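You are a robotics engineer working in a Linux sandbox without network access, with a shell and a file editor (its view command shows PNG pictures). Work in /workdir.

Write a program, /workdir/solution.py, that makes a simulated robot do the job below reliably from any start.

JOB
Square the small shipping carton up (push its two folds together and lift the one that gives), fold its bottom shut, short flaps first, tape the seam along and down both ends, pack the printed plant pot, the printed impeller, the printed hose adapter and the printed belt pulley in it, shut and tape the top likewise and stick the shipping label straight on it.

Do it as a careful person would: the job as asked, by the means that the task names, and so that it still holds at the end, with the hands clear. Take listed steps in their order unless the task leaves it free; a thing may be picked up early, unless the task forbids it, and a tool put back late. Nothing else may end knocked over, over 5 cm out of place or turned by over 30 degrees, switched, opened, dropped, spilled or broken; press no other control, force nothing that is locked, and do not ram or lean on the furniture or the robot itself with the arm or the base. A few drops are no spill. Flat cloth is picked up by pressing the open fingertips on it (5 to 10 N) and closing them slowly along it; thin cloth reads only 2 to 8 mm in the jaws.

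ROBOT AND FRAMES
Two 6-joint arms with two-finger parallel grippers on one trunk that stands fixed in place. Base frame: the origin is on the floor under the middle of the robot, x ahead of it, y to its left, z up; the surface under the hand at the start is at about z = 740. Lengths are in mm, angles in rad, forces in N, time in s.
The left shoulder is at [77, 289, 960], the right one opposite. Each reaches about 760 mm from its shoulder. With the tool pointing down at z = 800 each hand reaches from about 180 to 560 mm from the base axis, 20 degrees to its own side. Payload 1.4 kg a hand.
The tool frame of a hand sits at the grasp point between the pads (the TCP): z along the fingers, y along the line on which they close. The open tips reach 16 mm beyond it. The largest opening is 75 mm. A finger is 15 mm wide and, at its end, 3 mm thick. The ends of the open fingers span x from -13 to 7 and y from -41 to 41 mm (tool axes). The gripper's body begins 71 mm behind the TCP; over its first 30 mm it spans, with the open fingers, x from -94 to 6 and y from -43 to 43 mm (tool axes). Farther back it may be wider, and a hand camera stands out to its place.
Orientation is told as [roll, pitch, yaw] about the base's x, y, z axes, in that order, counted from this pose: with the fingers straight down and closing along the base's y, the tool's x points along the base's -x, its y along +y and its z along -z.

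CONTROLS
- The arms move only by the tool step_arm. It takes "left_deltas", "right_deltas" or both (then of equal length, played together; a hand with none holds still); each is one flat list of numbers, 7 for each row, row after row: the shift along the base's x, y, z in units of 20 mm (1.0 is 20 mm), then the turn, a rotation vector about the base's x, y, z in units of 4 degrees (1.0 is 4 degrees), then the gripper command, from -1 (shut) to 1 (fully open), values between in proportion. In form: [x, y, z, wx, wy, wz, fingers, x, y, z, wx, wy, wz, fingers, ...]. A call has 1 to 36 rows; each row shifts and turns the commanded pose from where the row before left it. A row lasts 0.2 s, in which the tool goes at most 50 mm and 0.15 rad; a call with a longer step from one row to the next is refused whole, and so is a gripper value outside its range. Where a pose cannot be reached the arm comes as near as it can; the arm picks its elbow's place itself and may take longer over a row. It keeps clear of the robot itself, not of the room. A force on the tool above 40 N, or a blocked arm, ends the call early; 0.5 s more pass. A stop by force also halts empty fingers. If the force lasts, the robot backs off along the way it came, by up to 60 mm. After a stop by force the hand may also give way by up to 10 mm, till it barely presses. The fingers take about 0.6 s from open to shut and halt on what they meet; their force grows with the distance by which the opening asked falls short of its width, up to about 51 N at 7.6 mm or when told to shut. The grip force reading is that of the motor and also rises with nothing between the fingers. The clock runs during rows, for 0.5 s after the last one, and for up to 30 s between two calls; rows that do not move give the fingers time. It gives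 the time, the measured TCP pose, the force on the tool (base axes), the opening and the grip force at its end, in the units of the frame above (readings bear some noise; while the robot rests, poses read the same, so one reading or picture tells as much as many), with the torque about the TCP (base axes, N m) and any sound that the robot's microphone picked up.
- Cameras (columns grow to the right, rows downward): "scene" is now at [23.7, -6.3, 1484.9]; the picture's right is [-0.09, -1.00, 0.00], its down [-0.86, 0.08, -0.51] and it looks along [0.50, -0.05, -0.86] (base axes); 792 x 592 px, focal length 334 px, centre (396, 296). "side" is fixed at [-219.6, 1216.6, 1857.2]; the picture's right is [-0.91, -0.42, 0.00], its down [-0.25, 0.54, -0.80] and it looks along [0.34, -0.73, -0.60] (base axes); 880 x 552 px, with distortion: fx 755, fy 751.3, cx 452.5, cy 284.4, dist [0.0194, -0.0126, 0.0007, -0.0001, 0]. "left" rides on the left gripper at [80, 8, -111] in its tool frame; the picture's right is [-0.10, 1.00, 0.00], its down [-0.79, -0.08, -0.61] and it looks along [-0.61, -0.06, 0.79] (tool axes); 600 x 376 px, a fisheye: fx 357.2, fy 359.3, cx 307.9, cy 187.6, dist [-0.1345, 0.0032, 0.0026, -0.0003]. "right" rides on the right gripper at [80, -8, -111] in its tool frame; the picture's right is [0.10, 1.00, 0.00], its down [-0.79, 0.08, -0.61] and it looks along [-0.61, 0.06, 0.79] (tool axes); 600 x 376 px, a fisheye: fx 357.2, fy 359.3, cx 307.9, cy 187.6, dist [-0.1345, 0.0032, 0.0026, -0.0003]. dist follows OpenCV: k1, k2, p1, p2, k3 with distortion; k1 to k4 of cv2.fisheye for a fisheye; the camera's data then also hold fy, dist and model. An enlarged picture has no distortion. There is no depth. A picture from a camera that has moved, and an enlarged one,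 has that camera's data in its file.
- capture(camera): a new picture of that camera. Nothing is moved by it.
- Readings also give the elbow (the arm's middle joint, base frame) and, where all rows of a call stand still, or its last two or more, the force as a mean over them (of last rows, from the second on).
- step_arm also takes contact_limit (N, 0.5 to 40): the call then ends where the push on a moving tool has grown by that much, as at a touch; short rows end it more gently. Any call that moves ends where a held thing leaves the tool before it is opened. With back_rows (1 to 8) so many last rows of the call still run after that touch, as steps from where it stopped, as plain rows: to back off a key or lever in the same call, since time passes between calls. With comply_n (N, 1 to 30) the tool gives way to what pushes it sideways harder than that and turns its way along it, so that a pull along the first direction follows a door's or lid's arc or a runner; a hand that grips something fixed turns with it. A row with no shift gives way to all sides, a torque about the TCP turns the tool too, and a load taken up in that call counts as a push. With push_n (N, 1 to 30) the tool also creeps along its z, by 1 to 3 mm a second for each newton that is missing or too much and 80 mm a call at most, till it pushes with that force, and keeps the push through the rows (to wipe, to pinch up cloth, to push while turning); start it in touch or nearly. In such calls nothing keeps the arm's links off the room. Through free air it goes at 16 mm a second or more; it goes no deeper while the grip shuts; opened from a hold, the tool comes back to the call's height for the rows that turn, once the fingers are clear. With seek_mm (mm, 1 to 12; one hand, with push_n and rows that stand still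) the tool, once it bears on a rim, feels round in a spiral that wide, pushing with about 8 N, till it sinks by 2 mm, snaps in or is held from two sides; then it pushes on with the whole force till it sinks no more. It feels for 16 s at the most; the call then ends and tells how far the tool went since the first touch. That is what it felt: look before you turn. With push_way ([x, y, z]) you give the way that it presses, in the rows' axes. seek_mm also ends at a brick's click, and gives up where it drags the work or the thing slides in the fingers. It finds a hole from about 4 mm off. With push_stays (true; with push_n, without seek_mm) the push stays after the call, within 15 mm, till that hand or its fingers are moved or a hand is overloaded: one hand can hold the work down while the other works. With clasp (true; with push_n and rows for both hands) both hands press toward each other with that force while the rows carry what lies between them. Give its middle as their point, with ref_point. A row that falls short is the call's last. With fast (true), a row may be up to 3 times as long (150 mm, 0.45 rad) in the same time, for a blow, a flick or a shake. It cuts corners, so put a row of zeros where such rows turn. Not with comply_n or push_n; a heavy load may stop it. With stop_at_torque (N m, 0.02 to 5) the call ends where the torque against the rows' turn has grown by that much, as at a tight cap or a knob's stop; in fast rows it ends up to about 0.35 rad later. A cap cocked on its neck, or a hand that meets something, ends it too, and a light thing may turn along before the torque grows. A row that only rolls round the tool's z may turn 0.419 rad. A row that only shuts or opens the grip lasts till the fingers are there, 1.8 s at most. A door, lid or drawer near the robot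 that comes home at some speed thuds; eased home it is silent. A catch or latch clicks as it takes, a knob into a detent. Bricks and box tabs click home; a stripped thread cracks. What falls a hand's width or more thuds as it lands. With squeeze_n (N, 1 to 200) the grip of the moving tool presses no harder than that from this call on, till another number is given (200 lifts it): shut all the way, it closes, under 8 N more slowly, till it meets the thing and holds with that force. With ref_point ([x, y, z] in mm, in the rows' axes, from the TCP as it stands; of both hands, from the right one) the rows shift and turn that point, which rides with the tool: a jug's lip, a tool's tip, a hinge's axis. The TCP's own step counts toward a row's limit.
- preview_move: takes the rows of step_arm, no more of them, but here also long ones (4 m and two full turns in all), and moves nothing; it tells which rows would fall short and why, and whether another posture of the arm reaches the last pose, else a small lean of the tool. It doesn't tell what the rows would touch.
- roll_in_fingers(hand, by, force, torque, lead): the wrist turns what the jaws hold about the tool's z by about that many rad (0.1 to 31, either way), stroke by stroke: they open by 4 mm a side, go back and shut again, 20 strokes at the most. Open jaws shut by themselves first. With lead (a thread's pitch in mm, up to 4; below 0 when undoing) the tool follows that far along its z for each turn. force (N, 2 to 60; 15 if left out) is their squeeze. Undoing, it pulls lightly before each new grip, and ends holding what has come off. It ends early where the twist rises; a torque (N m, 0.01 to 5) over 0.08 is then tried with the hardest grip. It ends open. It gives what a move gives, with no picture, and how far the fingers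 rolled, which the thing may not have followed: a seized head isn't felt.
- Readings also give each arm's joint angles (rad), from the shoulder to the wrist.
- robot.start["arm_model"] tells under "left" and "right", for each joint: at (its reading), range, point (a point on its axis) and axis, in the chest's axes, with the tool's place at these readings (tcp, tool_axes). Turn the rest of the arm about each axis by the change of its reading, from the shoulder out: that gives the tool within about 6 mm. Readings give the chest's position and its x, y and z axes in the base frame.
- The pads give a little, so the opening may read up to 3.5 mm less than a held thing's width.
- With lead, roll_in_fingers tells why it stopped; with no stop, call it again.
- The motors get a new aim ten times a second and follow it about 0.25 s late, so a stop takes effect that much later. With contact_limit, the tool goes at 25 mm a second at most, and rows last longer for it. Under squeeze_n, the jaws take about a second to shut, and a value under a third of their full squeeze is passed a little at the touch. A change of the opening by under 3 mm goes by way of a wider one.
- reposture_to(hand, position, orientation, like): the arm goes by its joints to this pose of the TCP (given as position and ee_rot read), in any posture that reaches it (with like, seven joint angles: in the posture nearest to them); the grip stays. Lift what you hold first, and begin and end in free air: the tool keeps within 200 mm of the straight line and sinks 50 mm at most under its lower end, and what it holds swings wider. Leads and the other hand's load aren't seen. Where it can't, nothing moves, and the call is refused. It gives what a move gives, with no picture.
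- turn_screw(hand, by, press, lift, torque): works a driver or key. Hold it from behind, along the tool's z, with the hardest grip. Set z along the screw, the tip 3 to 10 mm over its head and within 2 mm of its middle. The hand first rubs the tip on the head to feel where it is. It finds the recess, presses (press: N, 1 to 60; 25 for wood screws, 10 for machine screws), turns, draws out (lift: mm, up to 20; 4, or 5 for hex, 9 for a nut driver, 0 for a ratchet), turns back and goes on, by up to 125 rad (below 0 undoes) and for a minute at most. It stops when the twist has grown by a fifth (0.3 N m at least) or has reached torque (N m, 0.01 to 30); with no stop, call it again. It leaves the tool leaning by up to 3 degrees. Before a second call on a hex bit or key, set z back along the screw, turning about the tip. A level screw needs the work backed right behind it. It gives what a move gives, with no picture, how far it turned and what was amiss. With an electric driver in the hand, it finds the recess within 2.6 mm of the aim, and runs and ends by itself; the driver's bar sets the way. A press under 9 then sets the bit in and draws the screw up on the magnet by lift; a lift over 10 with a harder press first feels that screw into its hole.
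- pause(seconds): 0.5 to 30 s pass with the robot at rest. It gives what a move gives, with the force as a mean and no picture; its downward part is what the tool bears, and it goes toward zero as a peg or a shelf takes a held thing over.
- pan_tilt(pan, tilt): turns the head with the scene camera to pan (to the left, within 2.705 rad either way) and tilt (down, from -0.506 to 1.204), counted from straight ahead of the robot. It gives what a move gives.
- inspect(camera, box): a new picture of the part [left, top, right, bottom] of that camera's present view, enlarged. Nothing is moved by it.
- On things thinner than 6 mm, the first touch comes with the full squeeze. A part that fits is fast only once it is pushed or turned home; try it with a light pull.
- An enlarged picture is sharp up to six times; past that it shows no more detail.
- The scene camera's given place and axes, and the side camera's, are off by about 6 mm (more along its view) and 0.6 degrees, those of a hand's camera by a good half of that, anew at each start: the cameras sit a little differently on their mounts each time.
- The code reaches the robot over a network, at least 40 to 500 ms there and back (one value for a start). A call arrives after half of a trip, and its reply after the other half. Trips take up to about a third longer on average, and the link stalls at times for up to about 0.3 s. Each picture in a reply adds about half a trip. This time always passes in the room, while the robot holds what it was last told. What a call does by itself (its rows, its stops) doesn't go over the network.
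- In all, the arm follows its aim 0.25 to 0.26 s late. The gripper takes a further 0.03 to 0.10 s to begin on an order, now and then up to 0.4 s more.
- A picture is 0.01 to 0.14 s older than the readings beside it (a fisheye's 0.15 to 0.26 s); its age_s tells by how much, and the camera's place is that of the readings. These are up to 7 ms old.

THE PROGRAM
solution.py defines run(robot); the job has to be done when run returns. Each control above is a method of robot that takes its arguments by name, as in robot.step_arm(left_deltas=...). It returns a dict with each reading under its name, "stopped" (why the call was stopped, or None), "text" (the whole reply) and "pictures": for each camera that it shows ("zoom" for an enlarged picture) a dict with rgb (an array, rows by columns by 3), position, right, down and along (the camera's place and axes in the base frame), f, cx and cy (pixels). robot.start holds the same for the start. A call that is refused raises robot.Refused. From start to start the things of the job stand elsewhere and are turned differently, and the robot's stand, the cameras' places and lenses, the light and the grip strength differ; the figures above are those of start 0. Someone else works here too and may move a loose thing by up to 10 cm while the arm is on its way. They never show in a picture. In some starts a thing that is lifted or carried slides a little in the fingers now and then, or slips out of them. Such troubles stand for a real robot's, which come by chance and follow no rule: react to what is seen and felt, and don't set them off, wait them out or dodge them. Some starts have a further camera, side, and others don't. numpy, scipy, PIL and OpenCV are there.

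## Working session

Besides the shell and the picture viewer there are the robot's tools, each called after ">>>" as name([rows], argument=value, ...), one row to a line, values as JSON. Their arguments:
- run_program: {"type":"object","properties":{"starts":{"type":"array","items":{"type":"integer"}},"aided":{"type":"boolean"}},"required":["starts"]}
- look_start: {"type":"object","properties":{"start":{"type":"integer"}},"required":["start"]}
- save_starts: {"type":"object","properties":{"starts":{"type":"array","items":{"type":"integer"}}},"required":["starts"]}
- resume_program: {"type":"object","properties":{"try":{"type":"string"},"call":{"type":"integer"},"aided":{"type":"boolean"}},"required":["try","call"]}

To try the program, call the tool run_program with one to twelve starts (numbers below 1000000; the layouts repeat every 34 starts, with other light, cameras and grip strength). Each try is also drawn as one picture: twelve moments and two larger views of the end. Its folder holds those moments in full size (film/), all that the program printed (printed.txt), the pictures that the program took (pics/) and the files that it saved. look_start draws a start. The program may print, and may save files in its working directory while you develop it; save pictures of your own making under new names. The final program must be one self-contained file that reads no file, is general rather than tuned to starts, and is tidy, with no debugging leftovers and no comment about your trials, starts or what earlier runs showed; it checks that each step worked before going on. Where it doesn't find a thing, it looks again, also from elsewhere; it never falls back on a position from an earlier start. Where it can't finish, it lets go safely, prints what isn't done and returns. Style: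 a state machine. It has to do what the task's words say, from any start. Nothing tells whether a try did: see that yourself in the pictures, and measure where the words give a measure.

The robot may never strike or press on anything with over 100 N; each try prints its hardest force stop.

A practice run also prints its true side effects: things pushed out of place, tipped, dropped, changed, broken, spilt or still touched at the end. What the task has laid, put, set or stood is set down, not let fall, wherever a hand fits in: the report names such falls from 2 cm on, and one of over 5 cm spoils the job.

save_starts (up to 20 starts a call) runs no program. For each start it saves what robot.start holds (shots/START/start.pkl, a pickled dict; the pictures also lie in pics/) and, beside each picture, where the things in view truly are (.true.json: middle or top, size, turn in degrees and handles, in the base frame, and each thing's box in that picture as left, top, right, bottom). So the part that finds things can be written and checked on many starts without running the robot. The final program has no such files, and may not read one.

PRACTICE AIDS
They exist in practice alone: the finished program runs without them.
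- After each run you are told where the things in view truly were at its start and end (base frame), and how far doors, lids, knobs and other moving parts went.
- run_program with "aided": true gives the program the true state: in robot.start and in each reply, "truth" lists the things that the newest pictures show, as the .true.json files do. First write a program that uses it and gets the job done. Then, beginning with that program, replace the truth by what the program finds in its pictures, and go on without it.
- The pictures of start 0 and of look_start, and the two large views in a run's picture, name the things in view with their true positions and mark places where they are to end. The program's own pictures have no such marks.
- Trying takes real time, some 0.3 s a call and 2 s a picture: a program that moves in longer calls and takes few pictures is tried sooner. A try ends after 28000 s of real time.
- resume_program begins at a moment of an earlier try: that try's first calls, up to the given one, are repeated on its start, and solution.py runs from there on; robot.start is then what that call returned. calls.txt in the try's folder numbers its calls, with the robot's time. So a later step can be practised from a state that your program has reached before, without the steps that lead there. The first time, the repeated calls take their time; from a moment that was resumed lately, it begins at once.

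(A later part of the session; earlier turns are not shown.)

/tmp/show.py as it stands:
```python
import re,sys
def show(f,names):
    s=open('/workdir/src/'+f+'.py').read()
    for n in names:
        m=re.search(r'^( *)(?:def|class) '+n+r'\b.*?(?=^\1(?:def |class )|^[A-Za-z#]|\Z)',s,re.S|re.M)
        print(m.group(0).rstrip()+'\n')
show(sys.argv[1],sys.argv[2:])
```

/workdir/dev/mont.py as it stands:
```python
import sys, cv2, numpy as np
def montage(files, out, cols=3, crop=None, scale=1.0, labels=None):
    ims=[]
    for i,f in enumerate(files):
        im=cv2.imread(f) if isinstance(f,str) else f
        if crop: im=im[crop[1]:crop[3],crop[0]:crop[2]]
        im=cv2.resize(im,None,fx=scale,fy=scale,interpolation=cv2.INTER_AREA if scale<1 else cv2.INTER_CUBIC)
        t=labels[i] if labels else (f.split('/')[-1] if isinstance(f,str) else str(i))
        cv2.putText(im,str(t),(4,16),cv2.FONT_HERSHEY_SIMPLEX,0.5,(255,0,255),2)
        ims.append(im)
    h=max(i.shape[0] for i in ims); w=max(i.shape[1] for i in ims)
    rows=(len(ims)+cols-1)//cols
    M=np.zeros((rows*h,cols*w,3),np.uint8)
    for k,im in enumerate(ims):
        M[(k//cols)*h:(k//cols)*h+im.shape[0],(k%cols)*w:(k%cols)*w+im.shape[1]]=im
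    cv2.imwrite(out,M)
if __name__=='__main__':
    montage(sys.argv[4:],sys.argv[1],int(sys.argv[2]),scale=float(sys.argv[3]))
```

>>> run_program(starts=[136,137,138,139,140,141,142,143,144,145,146,147])

```text
start 136: the program ran to its end; ended at 1280 s after 536 calls; force stops 0; side effects: none; picture: runs/134_start136/film.png
truly, at the start (base frame, mm): small shipping carton middle [407.0, -21.0, 742.0], turned -72.0 degrees; printed plant pot middle [387.0, 366.0, 764.0], turned 66.0 degrees; small shipping carton inside top [364.0, -34.0, 818.0], turned -72.0 degrees; printed impeller middle [389.0, 205.0, 753.0], turned 149.0 degrees; printed hose adapter middle [301.0, -304.0, 759.0], turned -127.0 degrees; printed belt pulley middle [286.0, -426.0, 751.0], turned -105.0 degrees; shipping label middle [524.0, 278.0, 815.0], turned -57.0 degrees; small shipping carton left bottom flap middle [315.0, -13.0, 748.0], turned to 0.0 degrees (shut 90.0, open 0.0); small shipping carton left wall middle [396.0, 13.0, 748.0], turned to 2.0 degrees (shut 90.0, open 0.0); small shipping carton front bottom flap middle [322.0, -48.0, 742.0], turned to 0.0 degrees (shut 90.0, open 0.0); small shipping carton left top flap middle [477.0, 39.0, 748.0], turned to 0.0 degrees (shut 90.0, open 0.0); small shipping carton back bottom flap middle [368.0, -191.0, 751.0], turned to 0.0 degrees (shut 90.0, open 0.0); small shipping carton front top flap middle [491.0, 7.0, 742.0], turned to 0.0 degrees (shut 90.0, open 0.0); small shipping carton back wall middle [453.0, -163.0, 751.0], turned to 178.0 degrees (shut 90.0, open 0.0); label feeder middle [546.0, 292.0, 777.0], turned -57.0 degrees; small shipping carton back top flap middle [537.0, -136.0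, 751.0], turned to 0.0 degrees (shut 90.0, open 0.0)
truly, at the end (base frame, mm): small shipping carton middle [505.0, -22.0, 793.0], turned -40.0 degrees; printed plant pot middle [451.0, -103.0, 767.0], turned 45.0 degrees; small shipping carton inside top [456.0, -80.0, 748.0], turned -40.0 degrees; printed impeller middle [517.0, -109.0, 760.0], turned 123.0 degrees; printed hose adapter middle [442.0, -37.0, 766.0], turned 44.0 degrees; printed belt pulley middle [387.0, -45.0, 758.0], turned 92.0 degrees; shipping label middle [444.0, -94.0, 845.0], turned -131.0 degrees; small shipping carton back top flap middle [436.0, -114.0, 843.0], turned to 90.3 degrees (shut 90.0, open 0.0)
truly, parts that move: small shipping carton left bottom flap turns from 90 (shut) to 0 (open) degrees: 0 at the start, 0 to 167.7 on the way, 89.7 at the end; small shipping carton left wall turns from 90 (shut) to 0 (open) degrees: 2 at the start, 2 to 135 on the way, 87.4 at the end; small shipping carton front bottom flap turns from 90 (shut) to 0 (open) degrees: 0 at the start, -0.1 to 90.8 on the way, 90 at the end; small shipping carton left top flap turns from 90 (shut) to 0 (open) degrees: 0 at the start, -15.8 to 156 on the way, 94.7 at the end; small shipping carton back bottom flap turns from 90 (shut) to 0 (open) degrees: 0 at the start, -0.8 to 90.3 on the way, 89.9 at the end; small shipping carton front top flap turns from 90 (shut) to 0 (open) degrees: 0 at the start, -21.8 to 90.3 on the way, 90.1 at the end; small shipping carton back wall turns from 90 (shut) to 0 (open) degrees: 178 at the start, 45 to 178 on the way, 92.6 at the end; small shipping carton back top flap turns from 90 (shut) to 0 (open) degrees: 0 at the start, -28.1 to 90.6 on the way, 90.3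 at the end
make_room: the impeller was not under the hand
The job is done.

start 137: the program ran to its end; ended at 1387 s after 677 calls; force stops 0; side effects: none; picture: runs/134_start137/film.png
truly, at the start (base frame, mm): small shipping carton middle [350.0, 69.0, 742.0], turned -3.0 degrees; printed plant pot middle [328.0, 434.0, 764.0], turned -4.0 degrees; small shipping carton inside top [347.0, 25.0, 818.0], turned -3.0 degrees; printed impeller middle [262.0, 307.0, 753.0], turned 165.0 degrees; printed hose adapter middle [394.0, -203.0, 759.0], turned -132.0 degrees; printed belt pulley middle [313.0, -378.0, 751.0], turned 34.0 degrees; shipping label middle [364.0, 294.0, 815.0], turned -72.0 degrees; label feeder middle [388.0, 302.0, 777.0], turned -72.0 degrees; small shipping carton left top flap middle [319.0, 156.0, 748.0], turned to 0.0 degrees (shut 90.0, open 0.0); small shipping carton front top flap middle [355.0, 158.0, 742.0], turned to 0.0 degrees (shut 90.0, open 0.0); small shipping carton left bottom flap middle [309.0, -13.0, 748.0], turned to 0.0 degrees (shut 90.0, open 0.0); small shipping carton front bottom flap middle [344.0, -19.0, 742.0], turned to 0.0 degrees (shut 90.0, open 0.0); small shipping carton left wall middle [314.0, 71.0, 748.0], turned to 2.0 degrees (shut 90.0, open 0.0); small shipping carton back top flap middle [504.0, 149.0, 751.0], turned to 0.0 degrees (shut 90.0, open 0.0); small shipping carton back bottom flap middle [494.0, -28.0, 751.0], turned to 0.0 degrees (shut 90.0, open 0.0); small shipping carton back wall middle [499.0, 60.0, 751.0], turned to 178.0 degrees (shut 90.0, open 0.0)
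truly, at the end (base frame, mm): small shipping carton middle [499.0, -34.0, 793.0], turned -48.0 degrees; printed plant pot middle [431.0, -103.0, 767.0], turned -117.0 degrees; small shipping carton inside top [442.0, -85.0, 748.0], turned -48.0 degrees; printed impeller middle [499.0, -125.0, 760.0], turned 147.0 degrees; printed hose adapter middle [443.0, -54.0, 765.0], turned -16.0 degrees; printed belt pulley middle [377.0, -51.0, 758.0], turned -145.0 degrees; shipping label middle [423.0, -96.0, 846.0], turned -139.0 degrees; small shipping carton back top flap middle [418.0, -116.0, 843.0], turned to 90.1 degrees (shut 90.0, open 0.0); label feeder middle [389.0, 302.0, 777.0], turned -72.0 degrees
truly, parts that move: small shipping carton left top flap turns from 90 (shut) to 0 (open) degrees: 0 at the start, -15.8 to 156.1 on the way, 94.7 at the end; small shipping carton front top flap turns from 90 (shut) to 0 (open) degrees: 0 at the start, -23 to 90.2 on the way, 90.1 at the end; small shipping carton left bottom flap turns from 90 (shut) to 0 (open) degrees: 0 at the start, 0 to 166.4 on the way, 89.7 at the end; small shipping carton front bottom flap turns from 90 (shut) to 0 (open) degrees: 0 at the start, -0.1 to 90.9 on the way, 89.9 at the end; small shipping carton left wall turns from 90 (shut) to 0 (open) degrees: 2 at the start, 2 to 135 on the way, 87.4 at the end; small shipping carton back top flap turns from 90 (shut) to 0 (open) degrees: 0 at the start, -26.5 to 90.4 on the way, 90.1 at the end; small shipping carton back bottom flap turns from 90 (shut) to 0 (open) degrees: 0 at the start, 0 to 90.4 on the way, 89.9 at the end; small shipping carton back wall turns from 90 (shut) to 0 (open) degrees: 178 at the start, 45 to 178 on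 the way, 92.6 at the end
check_tape: the tape does not go down the end
The job is done.

start 138: the program ran to its end; ended at 1199 s after 566 calls; force stops 0; side effects: none; picture: runs/134_start138/film.png
truly, at the start (base frame, mm): small shipping carton middle [454.0, 68.0, 742.0], turned -83.0 degrees; printed plant pot middle [372.0, 417.0, 764.0], turned 140.0 degrees; small shipping carton inside top [410.0, 63.0, 818.0], turned -83.0 degrees; printed impeller middle [326.0, 281.0, 753.0], turned 72.0 degrees; printed hose adapter middle [308.0, -216.0, 759.0], turned -133.0 degrees; printed belt pulley middle [347.0, -343.0, 751.0], turned 57.0 degrees; shipping label middle [501.0, 313.0, 815.0], turned -60.0 degrees; small shipping carton back bottom flap middle [384.0, -91.0, 751.0], turned to 0.0 degrees (shut 90.0, open 0.0); small shipping carton left bottom flap middle [366.0, 93.0, 748.0], turned to 0.0 degrees (shut 90.0, open 0.0); small shipping carton front bottom flap middle [366.0, 57.0, 742.0], turned to 0.0 degrees (shut 90.0, open 0.0); small shipping carton left wall middle [450.0, 103.0, 748.0], turned to 2.0 degrees (shut 90.0, open 0.0); small shipping carton back wall middle [472.0, -81.0, 751.0], turned to 178.0 degrees (shut 90.0, open 0.0); label feeder middle [524.0, 326.0, 777.0], turned -60.0 degrees; small shipping carton left top flap middle [534.0, 113.0, 748.0], turned to 0.0 degrees (shut 90.0, open 0.0); small shipping carton front top flap middle [542.0, 78.0, 742.0], turned to 0.0 degrees (shut 90.0, open 0.0); small shipping carton back top flap middle [560.0, -71.0, 751.0], turned to 0.0 degrees (shut 90.0, open 0.0)
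truly, at the end (base frame, mm): small shipping carton middle [477.0, -28.0, 792.0], turned -42.0 degrees; printed plant pot middle [423.0, -113.0, 767.0], turned 46.0 degrees; small shipping carton inside top [427.0, -86.0, 748.0], turned -42.0 degrees; printed impeller middle [488.0, -122.0, 760.0], turned 73.0 degrees; printed hose adapter middle [418.0, -55.0, 765.0], turned -11.0 degrees; printed belt pulley middle [355.0, -55.0, 758.0], turned -159.0 degrees; shipping label middle [407.0, -102.0, 845.0], turned -131.0 degrees; small shipping carton back top flap middle [404.0, -117.0, 843.0], turned to 90.3 degrees (shut 90.0, open 0.0); small shipping carton right top flap middle [483.0, -136.0, 839.0], turned to 90.5 degrees (shut 90.0, open 0.0)
truly, parts that move: small shipping carton back bottom flap turns from 90 (shut) to 0 (open) degrees: 0 at the start, -1.9 to 90.8 on the way, 90 at the end; small shipping carton left bottom flap turns from 90 (shut) to 0 (open) degrees: 0 at the start, 0 to 154.8 on the way, 89.7 at the end; small shipping carton front bottom flap turns from 90 (shut) to 0 (open) degrees: 0 at the start, -0.1 to 90.6 on the way, 90 at the end; small shipping carton left wall turns from 90 (shut) to 0 (open) degrees: 2 at the start, 2 to 135 on the way, 88.4 at the end; small shipping carton back wall turns from 90 (shut) to 0 (open) degrees: 178 at the start, 45 to 178 on the way, 91.6 at the end; small shipping carton left top flap turns from 90 (shut) to 0 (open) degrees: 0 at the start, -18.9 to 156.1 on the way, 94.7 at the end; small shipping carton front top flap turns from 90 (shut) to 0 (open) degrees: 0 at the start, -27.9 to 90.5 on the way, 90.3 at the end; small shipping carton back top flap turns from 90 (shut) to 0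 (open) degrees: 0 at the start, -25.6 to 90.4 on the way, 90.3 at the end
pack: the impeller was not under the hand
The job is done.

start 139: the program ran to its end; ended at 1203 s after 572 calls; force stops 0; side effects: none; picture: runs/134_start139/film.png
truly, at the start (base frame, mm): small shipping carton middle [519.0, 15.0, 742.0], turned -102.0 degrees; printed plant pot middle [420.0, 312.0, 764.0], turned 91.0 degrees; small shipping carton inside top [476.0, 24.0, 818.0], turned -102.0 degrees; printed impeller middle [529.0, 199.0, 753.0], turned 3.0 degrees; printed hose adapter middle [406.0, -279.0, 759.0], turned 134.0 degrees; printed belt pulley middle [431.0, -377.0, 751.0], turned -23.0 degrees; shipping label middle [636.0, 269.0, 815.0], turned -54.0 degrees; small shipping carton right bottom flap middle [399.0, -149.0, 744.0], turned to -0.0 degrees (shut 90.0, open 0.0); small shipping carton back bottom flap middle [402.0, -114.0, 751.0], turned to 0.0 degrees (shut 90.0, open 0.0); small shipping carton back wall middle [489.0, -132.0, 751.0], turned to 178.0 degrees (shut 90.0, open 0.0); steel thumb nut middle [450.0, 600.0, 749.0], turned -90.0 degrees; cooling duct middle [455.0, 482.0, 750.0], turned -90.0 degrees; small shipping carton back top flap middle [576.0, -150.0, 751.0], turned to 0.0 degrees (shut 90.0, open 0.0); small shipping carton front bottom flap middle [432.0, 33.0, 742.0], turned to 0.0 degrees (shut 90.0, open 0.0); silicone heater cover middle [540.0, 470.0, 751.0], turned -90.0 degrees; small shipping carton left bottom flap middle [443.0, 67.0, 748.0], turned to 0.0 degrees (shut 90.0, open 0.0)
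truly, at the end (base frame, mm): small shipping carton middle [527.0, 8.0, 792.0], turned -39.0 degrees; printed plant pot middle [473.0, -79.0, 767.0], turned 41.0 degrees; small shipping carton inside top [478.0, -51.0, 748.0], turned -39.0 degrees; printed impeller middle [545.0, -85.0, 760.0], turned -29.0 degrees; printed hose adapter middle [475.0, -22.0, 765.0], turned -139.0 degrees; printed belt pulley middle [414.0, -19.0, 758.0], turned 147.0 degrees; shipping label middle [446.0, -64.0, 845.0], turned -127.0 degrees; small shipping carton back top flap middle [454.0, -81.0, 843.0], turned to 90.3 degrees (shut 90.0, open 0.0)
truly, parts that move: small shipping carton right bottom flap turns from 90 (shut) to 0 (open) degrees: -0 at the start, -0 to 172 on the way, 89.9 at the end; small shipping carton back bottom flap turns from 90 (shut) to 0 (open) degrees: 0 at the start, -0.5 to 91.1 on the way, 90 at the end; small shipping carton back wall turns from 90 (shut) to 0 (open) degrees: 178 at the start, 45 to 178 on the way, 89.9 at the end; small shipping carton back top flap turns from 90 (shut) to 0 (open) degrees: 0 at the start, -27.7 to 90.5 on the way, 90.3 at the end; small shipping carton front bottom flap turns from 90 (shut) to 0 (open) degrees: 0 at the start, -0.1 to 91.2 on the way, 90 at the end; small shipping carton left bottom flap turns from 90 (shut) to 0 (open) degrees: 0 at the start, 0 to 159.1 on the way, 89.7 at the end; small shipping carton left wall turns from 90 (shut) to 0 (open) degrees: 2 at the start, 2 to 135 on the way, 90.1 at the end; small shipping carton left top flap turns from 90 (shut) to 0 (open) degrees: 0 at the start, -19.7 to 155.6 on the way, 94.3 at the end
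The job is done.

start 140: the program ran to its end; ended at 1077 s after 527 calls; force stops 0; side effects: none; picture: runs/134_start140/film.png
truly, at the start (base frame, mm): printed plant pot middle [419.0, 220.0, 764.0], turned -177.0 degrees; small shipping carton inside top [445.0, 47.0, 818.0], turned -114.0 degrees; printed impeller middle [504.0, 391.0, 753.0], turned -45.0 degrees; printed hose adapter middle [356.0, -278.0, 759.0], turned -85.0 degrees; printed belt pulley middle [362.0, -364.0, 751.0], turned 75.0 degrees; shipping label middle [663.0, 262.0, 815.0], turned -16.0 degrees; small shipping carton back bottom flap middle [344.0, -73.0, 751.0], turned to 0.0 degrees (shut 90.0, open 0.0); small shipping carton left bottom flap middle [422.0, 95.0, 748.0], turned to 0.0 degrees (shut 90.0, open 0.0); small shipping carton back wall middle [426.0, -109.0, 751.0], turned to 178.0 degrees (shut 90.0, open 0.0); small shipping carton front bottom flap middle [404.0, 64.0, 742.0], turned to 0.0 degrees (shut 90.0, open 0.0); small shipping carton left wall middle [500.0, 61.0, 748.0], turned to 2.0 degrees (shut 90.0, open 0.0); small shipping carton back top flap middle [507.0, -144.0, 751.0], turned to 0.0 degrees (shut 90.0, open 0.0); small shipping carton left top flap middle [577.0, 27.0, 748.0], turned to 0.0 degrees (shut 90.0, open 0.0); small shipping carton front top flap middle [567.0, -7.0, 742.0], turned to 0.0 degrees (shut 90.0, open 0.0); cooling duct middle [405.0, 482.0, 750.0], turned -90.0 degrees; silicone heater cover middle [490.0, 470.0, 751.0], turned -90.0 degrees
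truly, at the end (base frame, mm): small shipping carton middle [492.0, -29.0, 792.0], turned -40.0 degrees; printed plant pot middle [442.0, -114.0, 769.0], turned 146.0 degrees; small shipping carton inside top [442.0, -87.0, 748.0], turned -40.0 degrees; printed impeller middle [515.0, -125.0, 760.0], turned -157.0 degrees; printed hose adapter middle [439.0, -56.0, 765.0], turned 47.0 degrees; printed belt pulley middle [371.0, -58.0, 758.0], turned -178.0 degrees; shipping label middle [425.0, -100.0, 845.0], turned -129.0 degrees; small shipping carton back top flap middle [417.0, -117.0, 843.0], turned to 90.4 degrees (shut 90.0, open 0.0); small shipping carton right top flap middle [499.0, -135.0, 838.0], turned to 91.8 degrees (shut 90.0, open 0.0)
truly, parts that move: small shipping carton back bottom flap turns from 90 (shut) to 0 (open) degrees: 0 at the start, 0 to 91 on the way, 90 at the end; small shipping carton left bottom flap turns from 90 (shut) to 0 (open) degrees: 0 at the start, 0 to 156.9 on the way, 89.7 at the end; small shipping carton back wall turns from 90 (shut) to 0 (open) degrees: 178 at the start, 45 to 178 on the way, 89.9 at the end; small shipping carton front bottom flap turns from 90 (shut) to 0 (open) degrees: 0 at the start, -0.1 to 91.1 on the way, 90 at the end; small shipping carton left wall turns from 90 (shut) to 0 (open) degrees: 2 at the start, 2 to 135 on the way, 90.1 at the end; small shipping carton back top flap turns from 90 (shut) to 0 (open) degrees: 0 at the start, -23.5 to 90.6 on the way, 90.4 at the end; small shipping carton left top flap turns from 90 (shut) to 0 (open) degrees: 0 at the start, -18.5 to 156 on the way, 94.7 at the end; small shipping carton front top flap turns from 90 (shut) to 0 (open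) degrees: 0 at the start, -25 to 90.6 on the way, 90.4 at the end
make_room: the plant pot was not under the hand
The job is done.

start 141: the program ran to its end; ended at 1195 s after 562 calls; force stops 0; side effects: none; picture: runs/134_start141/film.png
truly, at the start (base frame, mm): small shipping carton middle [503.0, -26.0, 742.0], turned -96.0 degrees; printed plant pot middle [554.0, 340.0, 764.0], turned 155.0 degrees; small shipping carton inside top [459.0, -21.0, 818.0], turned -96.0 degrees; printed impeller middle [500.0, 142.0, 753.0], turned 6.0 degrees; printed hose adapter middle [450.0, -344.0, 759.0], turned -80.0 degrees; printed belt pulley middle [471.0, -431.0, 751.0], turned -177.0 degrees; shipping label middle [618.0, 170.0, 815.0], turned -47.0 degrees; small shipping carton back bottom flap middle [398.0, -165.0, 751.0], turned to 0.0 degrees (shut 90.0, open 0.0); small shipping carton left bottom flap middle [422.0, 19.0, 748.0], turned to 0.0 degrees (shut 90.0, open 0.0); small shipping carton front bottom flap middle [415.0, -16.0, 742.0], turned to 0.0 degrees (shut 90.0, open 0.0); small shipping carton back wall middle [487.0, -175.0, 751.0], turned to 178.0 degrees (shut 90.0, open 0.0); small shipping carton left wall middle [507.0, 9.0, 748.0], turned to 2.0 degrees (shut 90.0, open 0.0); small shipping carton back top flap middle [575.0, -184.0, 751.0], turned to 0.0 degrees (shut 90.0, open 0.0); small shipping carton left top flap middle [591.0, 0.0, 748.0], turned to 0.0 degrees (shut 90.0, open 0.0); label feeder middle [637.0, 188.0, 777.0], turned -47.0 degrees; small shipping carton front top flap middle [591.0, -35.0, 742.0], turned to 0.0 degrees (shut 90.0, open 0.0)
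truly, at the end (base frame, mm): small shipping carton middle [543.0, 8.0, 792.0], turned -38.0 degrees; printed plant pot middle [490.0, -81.0, 767.0], turned 169.0 degrees; small shipping carton inside top [495.0, -52.0, 748.0], turned -38.0 degrees; printed impeller middle [562.0, -93.0, 760.0], turned -55.0 degrees; printed hose adapter middle [490.0, -23.0, 765.0], turned 85.0 degrees; printed belt pulley middle [422.0, -31.0, 758.0], turned -48.0 degrees; shipping label middle [481.0, -66.0, 845.0], turned -128.0 degrees; small shipping carton back top flap middle [474.0, -85.0, 843.0], turned to 90.4 degrees (shut 90.0, open 0.0)
truly, parts that move: small shipping carton back bottom flap turns from 90 (shut) to 0 (open) degrees: 0 at the start, -1.9 to 90.9 on the way, 90 at the end; small shipping carton left bottom flap turns from 90 (shut) to 0 (open) degrees: 0 at the start, 0 to 171.5 on the way, 89.7 at the end; small shipping carton front bottom flap turns from 90 (shut) to 0 (open) degrees: 0 at the start, -0.1 to 91.5 on the way, 90 at the end; small shipping carton back wall turns from 90 (shut) to 0 (open) degrees: 178 at the start, 45 to 178 on the way, 91.2 at the end; small shipping carton left wall turns from 90 (shut) to 0 (open) degrees: 2 at the start, 2 to 135 on the way, 88.8 at the end; small shipping carton back top flap turns from 90 (shut) to 0 (open) degrees: 0 at the start, -27.1 to 90.7 on the way, 90.4 at the end; small shipping carton left top flap turns from 90 (shut) to 0 (open) degrees: 0 at the start, -21.5 to 156 on the way, 94.7 at the end; small shipping carton front top flap turns from 90 (shut) to 0 (open) degrees: 0 at the start, -16.8 to 90.5 on the way, 90.4 at the end
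The job is done.

start 142: the program ran to its end; ended at 1139 s after 568 calls; force stops 0; side effects: none; picture: runs/134_start142/film.png
truly, at the start (base frame, mm): small shipping carton middle [401.0, 91.0, 742.0], turned -95.0 degrees; printed plant pot middle [284.0, 305.0, 764.0], turned -40.0 degrees; small shipping carton inside top [356.0, 94.0, 818.0], turned -95.0 degrees; printed impeller middle [260.0, 405.0, 753.0], turned -136.0 degrees; printed hose adapter middle [389.0, -214.0, 759.0], turned 6.0 degrees; printed belt pulley middle [286.0, -284.0, 751.0], turned 129.0 degrees; shipping label middle [550.0, 304.0, 815.0], turned -46.0 degrees; small shipping carton back bottom flap middle [300.0, -52.0, 751.0], turned to 0.0 degrees (shut 90.0, open 0.0); small shipping carton back wall middle [389.0, -59.0, 751.0], turned to 178.0 degrees (shut 90.0, open 0.0); small shipping carton front bottom flap middle [312.0, 98.0, 742.0], turned to 0.0 degrees (shut 90.0, open 0.0); small shipping carton left bottom flap middle [319.0, 132.0, 748.0], turned to 0.0 degrees (shut 90.0, open 0.0); small shipping carton back top flap middle [478.0, -66.0, 751.0], turned to 0.0 degrees (shut 90.0, open 0.0); small shipping carton left wall middle [404.0, 126.0, 748.0], turned to 2.0 degrees (shut 90.0, open 0.0); small shipping carton front top flap middle [489.0, 84.0, 742.0], turned to 0.0 degrees (shut 90.0, open 0.0); small shipping carton left top flap middle [488.0, 119.0, 748.0], turned to 0.0 degrees (shut 90.0, open 0.0); leaflet middle [656.0, -29.0, 873.0], turned -102.0 degrees
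truly, at the end (base frame, mm): small shipping carton middle [469.0, -75.0, 793.0], turned -44.0 degrees; printed plant pot middle [410.0, -154.0, 767.0], turned -32.0 degrees; small shipping carton inside top [416.0, -130.0, 748.0], turned -44.0 degrees; printed impeller middle [481.0, -170.0, 760.0], turned 104.0 degrees; printed hose adapter middle [415.0, -98.0, 765.0], turned 83.0 degrees; printed belt pulley middle [355.0, -101.0, 758.0], turned -40.0 degrees; shipping label middle [403.0, -138.0, 846.0], turned -134.0 degrees; small shipping carton back top flap middle [394.0, -162.0, 843.0], turned to 90.2 degrees (shut 90.0, open 0.0); small shipping carton right top flap middle [470.0, -185.0, 839.0], turned to 90.3 degrees (shut 90.0, open 0.0); small shipping carton front top flap middle [443.0, -102.0, 843.0], turned to 90.3 degrees (shut 90.0, open 0.0); small shipping carton left top flap middle [366.0, -80.0, 836.0], turned to 94.7 degrees (shut 90.0, open 0.0); small shipping carton back wall middle [367.0, -190.0, 792.0], turned to 92.5 degrees (shut 90.0, open 0.0)
truly, parts that move: small shipping carton back bottom flap turns from 90 (shut) to 0 (open) degrees: 0 at the start, -2.1 to 90.6 on the way, 89.9 at the end; small shipping carton back wall turns from 90 (shut) to 0 (open) degrees: 178 at the start, 45 to 178 on the way, 92.5 at the end; small shipping carton front bottom flap turns from 90 (shut) to 0 (open) degrees: 0 at the start, -0.1 to 90.6 on the way, 89.9 at the end; small shipping carton left bottom flap turns from 90 (shut) to 0 (open) degrees: 0 at the start, 0 to 168.3 on the way, 89.7 at the end; small shipping carton back top flap turns from 90 (shut) to 0 (open) degrees: 0 at the start, -26 to 90.4 on the way, 90.2 at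 the end; small shipping carton left wall turns from 90 (shut) to 0 (open) degrees: 2 at the start, 2 to 135 on the way, 87.5 at the end; small shipping carton front top flap turns from 90 (shut) to 0 (open) degrees: 0 at the start, -17.5 to 90.4 on the way, 90.3 at the end; small shipping carton left top flap turns from 90 (shut) to 0 (open) degrees: 0 at the start, -19.6 to 156.1 on the way, 94.7 at the end
The job is done.

start 143: the program ran to its end; ended at 114 s after 137 calls; force stops 0; side effects: none; picture: runs/134_start143/film.png
truly, at the start (base frame, mm): small shipping carton middle [520.0, -298.0, 742.0], turned -134.0 degrees; printed plant pot middle [695.0, 33.0, 764.0], turned 177.0 degrees; small shipping carton inside top [487.0, -267.0, 818.0], turned -134.0 degrees; printed impeller middle [581.0, -79.0, 753.0], turned -160.0 degrees; printed hose adapter middle [204.0, -374.0, 759.0], turned -176.0 degrees; printed belt pulley middle [158.0, -466.0, 751.0], turned 67.0 degrees; shipping label middle [766.0, -141.0, 815.0], turned -66.0 degrees; small shipping carton right bottom flap middle [330.0, -372.0, 744.0], turned to -0.0 degrees (shut 90.0, open 0.0); small shipping carton back bottom flap middle [351.0, -344.0, 751.0], turned to 0.0 degrees (shut 90.0, open 0.0); small shipping carton back wall middle [415.0, -406.0, 751.0], turned to 178.0 degrees (shut 90.0, open 0.0); small shipping carton back top flap middle [479.0, -468.0, 751.0], turned to 0.0 degrees (shut 90.0, open 0.0); small shipping carton front bottom flap middle [456.0, -236.0, 742.0], turned to 0.0 degrees (shut 90.0, open 0.0); red tape gun middle [321.0, -609.0, 769.0], turned -46.0 degrees; small shipping carton left bottom flap middle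 [483.0, -214.0, 748.0], turned to 0.0 degrees (shut 90.0, open 0.0); small shipping carton left wall middle [544.0, -273.0, 748.0], turned to 2.0 degrees (shut 90.0, open 0.0); small shipping carton front top flap middle [583.0, -360.0, 742.0], turned to 0.0 degrees (shut 90.0, open 0.0)
truly, at the end (base frame, mm): small shipping carton middle [520.0, -298.0, 742.0], turned -134.0 degrees; printed plant pot middle [695.0, 33.0, 764.0], turned 177.0 degrees; small shipping carton inside top [487.0, -267.0, 818.0], turned -134.0 degrees; printed impeller middle [581.0, -79.0, 753.0], turned -160.0 degrees; printed hose adapter middle [204.0, -374.0, 759.0], turned -176.0 degrees; printed belt pulley middle [158.0, -466.0, 751.0], turned 67.0 degrees; shipping label middle [766.0, -141.0, 815.0], turned -66.0 degrees
truly, parts that move: small shipping carton right bottom flap turns from 90 (shut) to 0 (open) degrees: -0 at the start, -0 to -0 on the way, -0 at the end; small shipping carton back bottom flap turns from 90 (shut) to 0 (open) degrees: 0 at the start, 0 to 0 on the way, 0 at the end; small shipping carton back wall turns from 90 (shut) to 0 (open) degrees: 178 at the start, 178 to 178 on the way, 178 at the end; small shipping carton back top flap turns from 90 (shut) to 0 (open) degrees: 0 at the start, 0 to 0 on the way, 0 at the end; small shipping carton front bottom flap turns from 90 (shut) to 0 (open) degrees: 0 at the start, 0 to 0 on the way, 0 at the end; small shipping carton left bottom flap turns from 90 (shut) to 0 (open) degrees: 0 at the start, 0 to 0 on the way, 0 at the end; small shipping carton left wall turns from 90 (shut) to 0 (open) degrees: 2 at the start, 2 to 2 on the way, 2 at the end; small shipping carton front top flap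 turns from 90 (shut) to 0 (open) degrees: 0 at the start, 0 to 0 on the way, 0 at the end
survey: the belt pulley was not found
survey: the belt pulley was not found
survey: the belt pulley was not found
survey: the belt pulley was not found
survey: the belt pulley was not found
Not done: square the carton up; fold its bottom shut; tape its bottom; pack the parts; fold its top shut; tape its top; put the tape gun back; stick the label on

start 144: the program ran to its end; ended at 1261 s after 542 calls; force stops 0; side effects: none; picture: runs/134_start144/film.png
truly, at the start (base frame, mm): small shipping carton middle [424.0, -26.0, 742.0], turned -79.0 degrees; printed plant pot middle [364.0, 359.0, 764.0], turned -7.0 degrees; small shipping carton inside top [380.0, -34.0, 818.0], turned -79.0 degrees; printed impeller middle [611.0, 130.0, 753.0], turned 91.0 degrees; printed hose adapter middle [311.0, -262.0, 759.0], turned 70.0 degrees; printed belt pulley middle [319.0, -412.0, 751.0], turned -21.0 degrees; shipping label middle [567.0, 278.0, 815.0], turned -43.0 degrees; small shipping carton back bottom flap middle [365.0, -190.0, 751.0], turned to 0.0 degrees (shut 90.0, open 0.0); small shipping carton front bottom flap middle [337.0, -43.0, 742.0], turned to 0.0 degrees (shut 90.0, open 0.0); small shipping carton left bottom flap middle [334.0, -7.0, 748.0], turned to 0.0 degrees (shut 90.0, open 0.0); small shipping carton back wall middle [452.0, -173.0, 751.0], turned to 178.0 degrees (shut 90.0, open 0.0); small shipping carton left wall middle [417.0, 9.0, 748.0], turned to 2.0 degrees (shut 90.0, open 0.0); small shipping carton back top flap middle [539.0, -157.0, 751.0], turned to 0.0 degrees (shut 90.0, open 0.0); small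 shipping carton front top flap middle [511.0, -9.0, 742.0], turned to 0.0 degrees (shut 90.0, open 0.0); small shipping carton left top flap middle [501.0, 24.0, 748.0], turned to 0.0 degrees (shut 90.0, open 0.0); label feeder middle [585.0, 297.0, 777.0], turned -43.0 degrees
truly, at the end (base frame, mm): small shipping carton middle [498.0, -24.0, 793.0], turned -43.0 degrees; printed plant pot middle [431.0, -102.0, 767.0], turned -62.0 degrees; small shipping carton inside top [445.0, -80.0, 748.0], turned -43.0 degrees; printed impeller middle [512.0, -119.0, 760.0], turned 82.0 degrees; printed hose adapter middle [443.0, -54.0, 765.0], turned -175.0 degrees; printed belt pulley middle [374.0, -45.0, 758.0], turned 151.0 degrees; shipping label middle [428.0, -90.0, 845.0], turned -132.0 degrees; small shipping carton back top flap middle [421.0, -111.0, 843.0], turned to 90.2 degrees (shut 90.0, open 0.0); small shipping carton right top flap middle [499.0, -133.0, 839.0], turned to 91.0 degrees (shut 90.0, open 0.0)
truly, parts that move: small shipping carton back bottom flap turns from 90 (shut) to 0 (open) degrees: 0 at the start, -2.4 to 90.9 on the way, 89.9 at the end; small shipping carton front bottom flap turns from 90 (shut) to 0 (open) degrees: 0 at the start, -0.1 to 91.1 on the way, 89.9 at the end; small shipping carton left bottom flap turns from 90 (shut) to 0 (open) degrees: 0 at the start, 0 to 171.6 on the way, 89.7 at the end; small shipping carton back wall turns from 90 (shut) to 0 (open) degrees: 178 at the start, 45 to 178 on the way, 91.5 at the end; small shipping carton left wall turns from 90 (shut) to 0 (open) degrees: 2 at the start, 2 to 135 on the way, 88.5 at the end; small shipping carton back top flap turns from 90 (shut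) to 0 (open) degrees: 0 at the start, -25.3 to 90.5 on the way, 90.2 at the end; small shipping carton front top flap turns from 90 (shut) to 0 (open) degrees: 0 at the start, -21.8 to 90.5 on the way, 90.4 at the end; small shipping carton left top flap turns from 90 (shut) to 0 (open) degrees: 0 at the start, -26.7 to 156 on the way, 94.6 at the end
The job is done.

start 145: the program ran to its end; ended at 1051 s after 689 calls; force stops 0; side effects: printed plant pot was let fall 4 cm into its place; picture: runs/134_start145/film.png
truly, at the start (base frame, mm): small shipping carton middle [380.0, 35.0, 742.0], turned -90.0 degrees; printed plant pot middle [262.0, 386.0, 764.0], turned -70.0 degrees; small shipping carton inside top [335.0, 35.0, 818.0], turned -90.0 degrees; printed impeller middle [272.0, 264.0, 753.0], turned -128.0 degrees; printed hose adapter middle [229.0, -287.0, 759.0], turned 144.0 degrees; printed belt pulley middle [264.0, -362.0, 751.0], turned -97.0 degrees; shipping label middle [492.0, 257.0, 815.0], turned -45.0 degrees; small shipping carton left wall middle [380.0, 70.0, 748.0], turned to 2.0 degrees (shut 90.0, open 0.0); small shipping carton left bottom flap middle [295.0, 70.0, 748.0], turned to 0.0 degrees (shut 90.0, open 0.0); small shipping carton back bottom flap middle [291.0, -115.0, 751.0], turned to 0.0 degrees (shut 90.0, open 0.0); small shipping carton left top flap middle [465.0, 70.0, 748.0], turned to 0.0 degrees (shut 90.0, open 0.0); small shipping carton right bottom flap middle [295.0, -150.0, 744.0], turned to -0.0 degrees (shut 90.0, open 0.0); label feeder middle [511.0, 276.0, 777.0], turned -45.0 degrees; small shipping carton front bottom flap middle [291.0, 35.0, 742.0], turned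 to 0.0 degrees (shut 90.0, open 0.0); small shipping carton back wall middle [380.0, -115.0, 751.0], turned to 178.0 degrees (shut 90.0, open 0.0); small shipping carton front top flap middle [469.0, 35.0, 742.0], turned to 0.0 degrees (shut 90.0, open 0.0)
truly, at the end (base frame, mm): small shipping carton middle [499.0, -73.0, 792.0], turned -95.0 degrees; printed plant pot middle [257.0, 450.0, 766.0], turned -141.0 degrees; small shipping carton inside top [422.0, -67.0, 748.0], turned -95.0 degrees; printed impeller middle [431.0, -134.0, 762.0], turned 88.0 degrees; printed hose adapter middle [437.0, -48.0, 765.0], turned -155.0 degrees; printed belt pulley middle [406.0, -3.0, 758.0], turned 69.0 degrees; shipping label middle [492.0, 257.0, 815.0], turned -45.0 degrees; small shipping carton right top flap middle [413.0, -186.0, 877.0], turned to -8.0 degrees (shut 90.0, open 0.0); small shipping carton back top flap middle [337.0, -65.0, 880.0], turned to -12.1 degrees (shut 90.0, open 0.0); small shipping carton front top flap middle [500.0, -73.0, 881.0], turned to -1.4 degrees (shut 90.0, open 0.0); small shipping carton right wall middle [413.0, -181.0, 792.0], turned to 88.0 degrees (shut 90.0, open 0.0); small shipping carton left top flap middle [432.0, 50.0, 877.0], turned to -11.6 degrees (shut 90.0, open 0.0)
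truly, parts that move: small shipping carton left wall turns from 90 (shut) to 0 (open) degrees: 2 at the start, 2 to 91.5 on the way, 88 at the end; small shipping carton left bottom flap turns from 90 (shut) to 0 (open) degrees: 0 at the start, 0 to 168.6 on the way, 90 at the end; small shipping carton back bottom flap turns from 90 (shut) to 0 (open) degrees: 0 at the start, -2.2 to 90.8 on the way, 90.3 at the end; small shipping carton left top flap turns from 90 (shut) to 0 (open) degrees: 0 at the start, -26.1 to 0.4 on the way, -11.6 at the end; small shipping carton right bottom flap turns from 90 (shut) to 0 (open) degrees: -0 at the start, -0 to 172 on the way, 91.9 at the end; small shipping carton front bottom flap turns from 90 (shut) to 0 (open) degrees: 0 at the start, -0.1 to 90.7 on the way, 90.3 at the end; small shipping carton back wall turns from 90 (shut) to 0 (open) degrees: 178 at the start, 45 to 178 on the way, 92 at the end; small shipping carton front top flap turns from 90 (shut) to 0 (open) degrees: 0 at the start, -13.6 to 8.8 on the way, -1.4 at the end
pack: the hose adapter was not under the hand
pack: the move ended early: stopped in row 5 (left hand): the held thing left the tool; the commanded pose is now the measured one
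recover: the plant pot was not found
recover: the plant pot was not found
recover: the plant pot was not found
recover: the plant pot was not found
recover: the plant pot was not found
recover: the plant pot was not found
recover: the plant pot was not found
recover: the plant pot was not found
recover: the plant pot was not found
recover: the plant pot was not found
recover: the plant pot was not found
recover: the plant pot was not found
recover: the plant pot was not found
recover: the plant pot was not found
recover: the plant pot was not found
Not done: pack the parts; fold its top shut; tape its top; stick the label on

start 146: the program ran to its end; ended at 1146 s after 597 calls; force stops 0; side effects: none; picture: runs/134_start146/film.png
truly, at the start (base frame, mm): small shipping carton middle [450.0, -9.0, 742.0], turned -58.0 degrees; printed plant pot middle [410.0, 309.0, 764.0], turned 88.0 degrees; small shipping carton inside top [412.0, -32.0, 818.0], turned -58.0 degrees; printed impeller middle [358.0, 207.0, 753.0], turned 123.0 degrees; printed hose adapter middle [365.0, -257.0, 759.0], turned 107.0 degrees; printed belt pulley middle [350.0, -423.0, 751.0], turned 85.0 degrees; shipping label middle [613.0, 323.0, 815.0], turned -10.0 degrees; small shipping carton front bottom flap middle [375.0, -56.0, 742.0], turned to 0.0 degrees (shut 90.0, open 0.0); small shipping carton left bottom flap middle [360.0, -24.0, 748.0], turned to 0.0 degrees (shut 90.0, open 0.0); small shipping carton back bottom flap middle [454.0, -183.0, 751.0], turned to 0.0 degrees (shut 90.0, open 0.0); small shipping carton left wall middle [432.0, 21.0, 748.0], turned to 2.0 degrees (shut 90.0, open 0.0); small shipping carton left top flap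 middle [504.0, 66.0, 748.0], turned to 0.0 degrees (shut 90.0, open 0.0); small shipping carton back wall middle [530.0, -136.0, 751.0], turned to 178.0 degrees (shut 90.0, open 0.0); small shipping carton front top flap middle [526.0, 38.0, 742.0], turned to 0.0 degrees (shut 90.0, open 0.0); small shipping carton back top flap middle [605.0, -89.0, 751.0], turned to 0.0 degrees (shut 90.0, open 0.0); label feeder middle [617.0, 349.0, 777.0], turned -10.0 degrees
truly, at the end (base frame, mm): small shipping carton middle [508.0, -33.0, 792.0], turned -46.0 degrees; printed plant pot middle [454.0, -120.0, 770.0], turned 126.0 degrees; small shipping carton inside top [453.0, -87.0, 748.0], turned -46.0 degrees; printed impeller middle [513.0, -134.0, 760.0], turned -178.0 degrees; printed hose adapter middle [448.0, -58.0, 765.0], turned -119.0 degrees; printed belt pulley middle [390.0, -62.0, 758.0], turned -65.0 degrees; shipping label middle [441.0, -93.0, 845.0], turned -134.0 degrees; small shipping carton back top flap middle [430.0, -118.0, 843.0], turned to 90.3 degrees (shut 90.0, open 0.0)
truly, parts that move: small shipping carton front bottom flap turns from 90 (shut) to 0 (open) degrees: 0 at the start, -0.1 to 90.5 on the way, 90 at the end; small shipping carton left bottom flap turns from 90 (shut) to 0 (open) degrees: 0 at the start, 0 to 163.2 on the way, 89.7 at the end; small shipping carton back bottom flap turns from 90 (shut) to 0 (open) degrees: 0 at the start, -3.5 to 90.5 on the way, 90 at the end; small shipping carton left wall turns from 90 (shut) to 0 (open) degrees: 2 at the start, 2 to 135 on the way, 87.5 at the end; small shipping carton left top flap turns from 90 (shut) to 0 (open) degrees: 0 at the start, -15.3 to 156.1 on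 the way, 94.7 at the end; small shipping carton back wall turns from 90 (shut) to 0 (open) degrees: 178 at the start, 45 to 178 on the way, 92.5 at the end; small shipping carton front top flap turns from 90 (shut) to 0 (open) degrees: 0 at the start, -25.8 to 90.4 on the way, 90.3 at the end; small shipping carton back top flap turns from 90 (shut) to 0 (open) degrees: 0 at the start, -27.6 to 90.4 on the way, 90.3 at the end
pack: the move ended early: stopped in row 5 (left hand): the held thing left the tool; the commanded pose is now the measured one
pack: the impeller was not under the hand
pack: the move ended early: stopped in row 5 (left hand): the held thing left the tool; the commanded pose is now the measured one
The job is done.

start 147: the program ran to its end; ended at 1235 s after 560 calls; force stops 0; side effects: none; picture: runs/134_start147/film.png
truly, at the start (base frame, mm): small shipping carton middle [430.0, 35.0, 742.0], turned -90.0 degrees; printed plant pot middle [314.0, 305.0, 764.0], turned 136.0 degrees; small shipping carton inside top [385.0, 35.0, 818.0], turned -90.0 degrees; printed impeller middle [428.0, 319.0, 753.0], turned -107.0 degrees; printed hose adapter middle [330.0, -281.0, 759.0], turned -151.0 degrees; printed belt pulley middle [325.0, -386.0, 751.0], turned 62.0 degrees; shipping label middle [542.0, 257.0, 815.0], turned -45.0 degrees; small shipping carton back bottom flap middle [341.0, -115.0, 751.0], turned to 0.0 degrees (shut 90.0, open 0.0); cooling duct middle [355.0, 482.0, 750.0], turned -90.0 degrees; small shipping carton front bottom flap middle [341.0, 35.0, 742.0], turned to 0.0 degrees (shut 90.0, open 0.0); small shipping carton left bottom flap middle [345.0, 70.0, 748.0],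 turned to 0.0 degrees (shut 90.0, open 0.0); steel thumb nut middle [350.0, 600.0, 749.0], turned -90.0 degrees; small shipping carton back wall middle [430.0, -115.0, 751.0], turned to 178.0 degrees (shut 90.0, open 0.0); silicone heater cover middle [440.0, 470.0, 751.0], turned -90.0 degrees; small shipping carton left wall middle [430.0, 70.0, 748.0], turned to 2.0 degrees (shut 90.0, open 0.0); small shipping carton back top flap middle [519.0, -115.0, 751.0], turned to 0.0 degrees (shut 90.0, open 0.0)
truly, at the end (base frame, mm): small shipping carton middle [509.0, -34.0, 792.0], turned -47.0 degrees; printed plant pot middle [448.0, -115.0, 768.0], turned 143.0 degrees; small shipping carton inside top [453.0, -85.0, 748.0], turned -47.0 degrees; printed impeller middle [510.0, -130.0, 760.0], turned -127.0 degrees; printed hose adapter middle [445.0, -53.0, 766.0], turned 25.0 degrees; printed belt pulley middle [384.0, -45.0, 758.0], turned -115.0 degrees; shipping label middle [436.0, -95.0, 846.0], turned -138.0 degrees; small shipping carton back top flap middle [429.0, -116.0, 843.0], turned to 90.2 degrees (shut 90.0, open 0.0); small shipping carton right top flap middle [504.0, -143.0, 839.0], turned to 90.5 degrees (shut 90.0, open 0.0)
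truly, parts that move: small shipping carton back bottom flap turns from 90 (shut) to 0 (open) degrees: 0 at the start, -2.1 to 90.7 on the way, 90 at the end; small shipping carton front bottom flap turns from 90 (shut) to 0 (open) degrees: 0 at the start, -0.1 to 90.7 on the way, 90 at the end; small shipping carton left bottom flap turns from 90 (shut) to 0 (open) degrees: 0 at the start, 0 to 169.9 on the way, 89.7 at the end; small shipping carton back wall turns from 90 (shut) to 0 (open) degrees: 178 at the start, 45 to 178 on the way, 92.5 at the end; small shipping carton left wall turns from 90 (shut) to 0 (open) degrees: 2 at the start, 2 to 135 on the way, 87.5 at the end; small shipping carton back top flap turns from 90 (shut) to 0 (open) degrees: 0 at the start, -26.8 to 90.4 on the way, 90.2 at the end; small shipping carton front top flap turns from 90 (shut) to 0 (open) degrees: 0 at the start, -22.4 to 90.4 on the way, 90.3 at the end; small shipping carton left top flap turns from 90 (shut) to 0 (open) degrees: 0 at the start, -22 to 156.1 on the way, 94.6 at the end
pack: the plant pot was not under the hand
The job is done.
```

```bash
cd /workdir; python3 dev/mont.py view/a.png 4 .5 $(for s in 136 137 138 139 140 141 142 144 146 147; do ls runs/134_start$s/pics/*zoom.png | tail -1; done) runs/134_start145/film/11*.png $(ls runs/134_start145/pics/*scene.png | tail -1); python3 /tmp/show.py 60_job look_for_lost look_for_part; python3 /tmp/show.py 20_vision find_part; ls runs/134_start145/pics/*.png | tail -24 | sed 's/.*\///' | tr '\n' ' '; grep -n "def work_top" -A6 src/*.py
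```

```text
    def look_for_lost(self, part):
        """A part that has left the hand is on the table, or in the carton if it was over that."""
        try:
            self.look_for_part(part)
        except Trouble:
            if part != self.fallen_in:
                raise
        if self.retry == "pack" and (part not in self.scene.parts or self.over_carton(self.scene.parts[part].origin, 20)):
            self.scene.parts.pop(part, None)
            self.packed.append(part)

    def look_for_part(self, part, view=None):
        def finder(view):
            return find_part(self.without_gun(view), part, self.scene.bench)

        self.scene.parts[part] = view and finder(view) or self.search(part.name, finder)

def find_part(view, part, bench):
    mask = view.colour(part.colour) & (view.silhouette([work_top(bench)]) > 0)
    match = part_match(view, part, mask)
    width = int(28 * view.focal[0] / (view.position[2] - TABLE)) | 1
    found = []
    for middle in view.blobs(cv2.blur(mask.astype(np.float32), (width, width)) > .6, TABLE + part_size(part)[1] / 2, 20)[:6]:
        values = match.best([middle[:2]], (6, 6))
        found.append((match.quality(values) - match.spill(values), *values))
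    return Spot(*max(found)[1:], 0) if found and max(found)[0] > .6 else None

633_scene.png 635_scene.png 637_scene.png 639_scene.png 641_zoom.png 643_zoom.png 650_scene.png 652_scene.png 654_scene.png 656_scene.png 658_zoom.png 660_zoom.png 667_scene.png 669_scene.png 671_scene.png 673_scene.png 675_zoom.png 677_zoom.png 690_scene.png 691_zoom.png 694_zoom.png 703_zoom.png 726_scene.png 727_zoom.png src/20_vision.py:178:def work_top(bench, height=0):
src/20_vision.py-179-    """The part of the table on which the job's things stand."""
src/20_vision.py-180-    return bench.put(corners((3, -1010, 0), (620, 75, height)))
src/20_vision.py-181-
src/20_vision.py-182-
src/20_vision.py-183-def find_gun(view, bench):
src/20_vision.py-184-    inside = view.silhouette([work_top(bench)]) > 0
```

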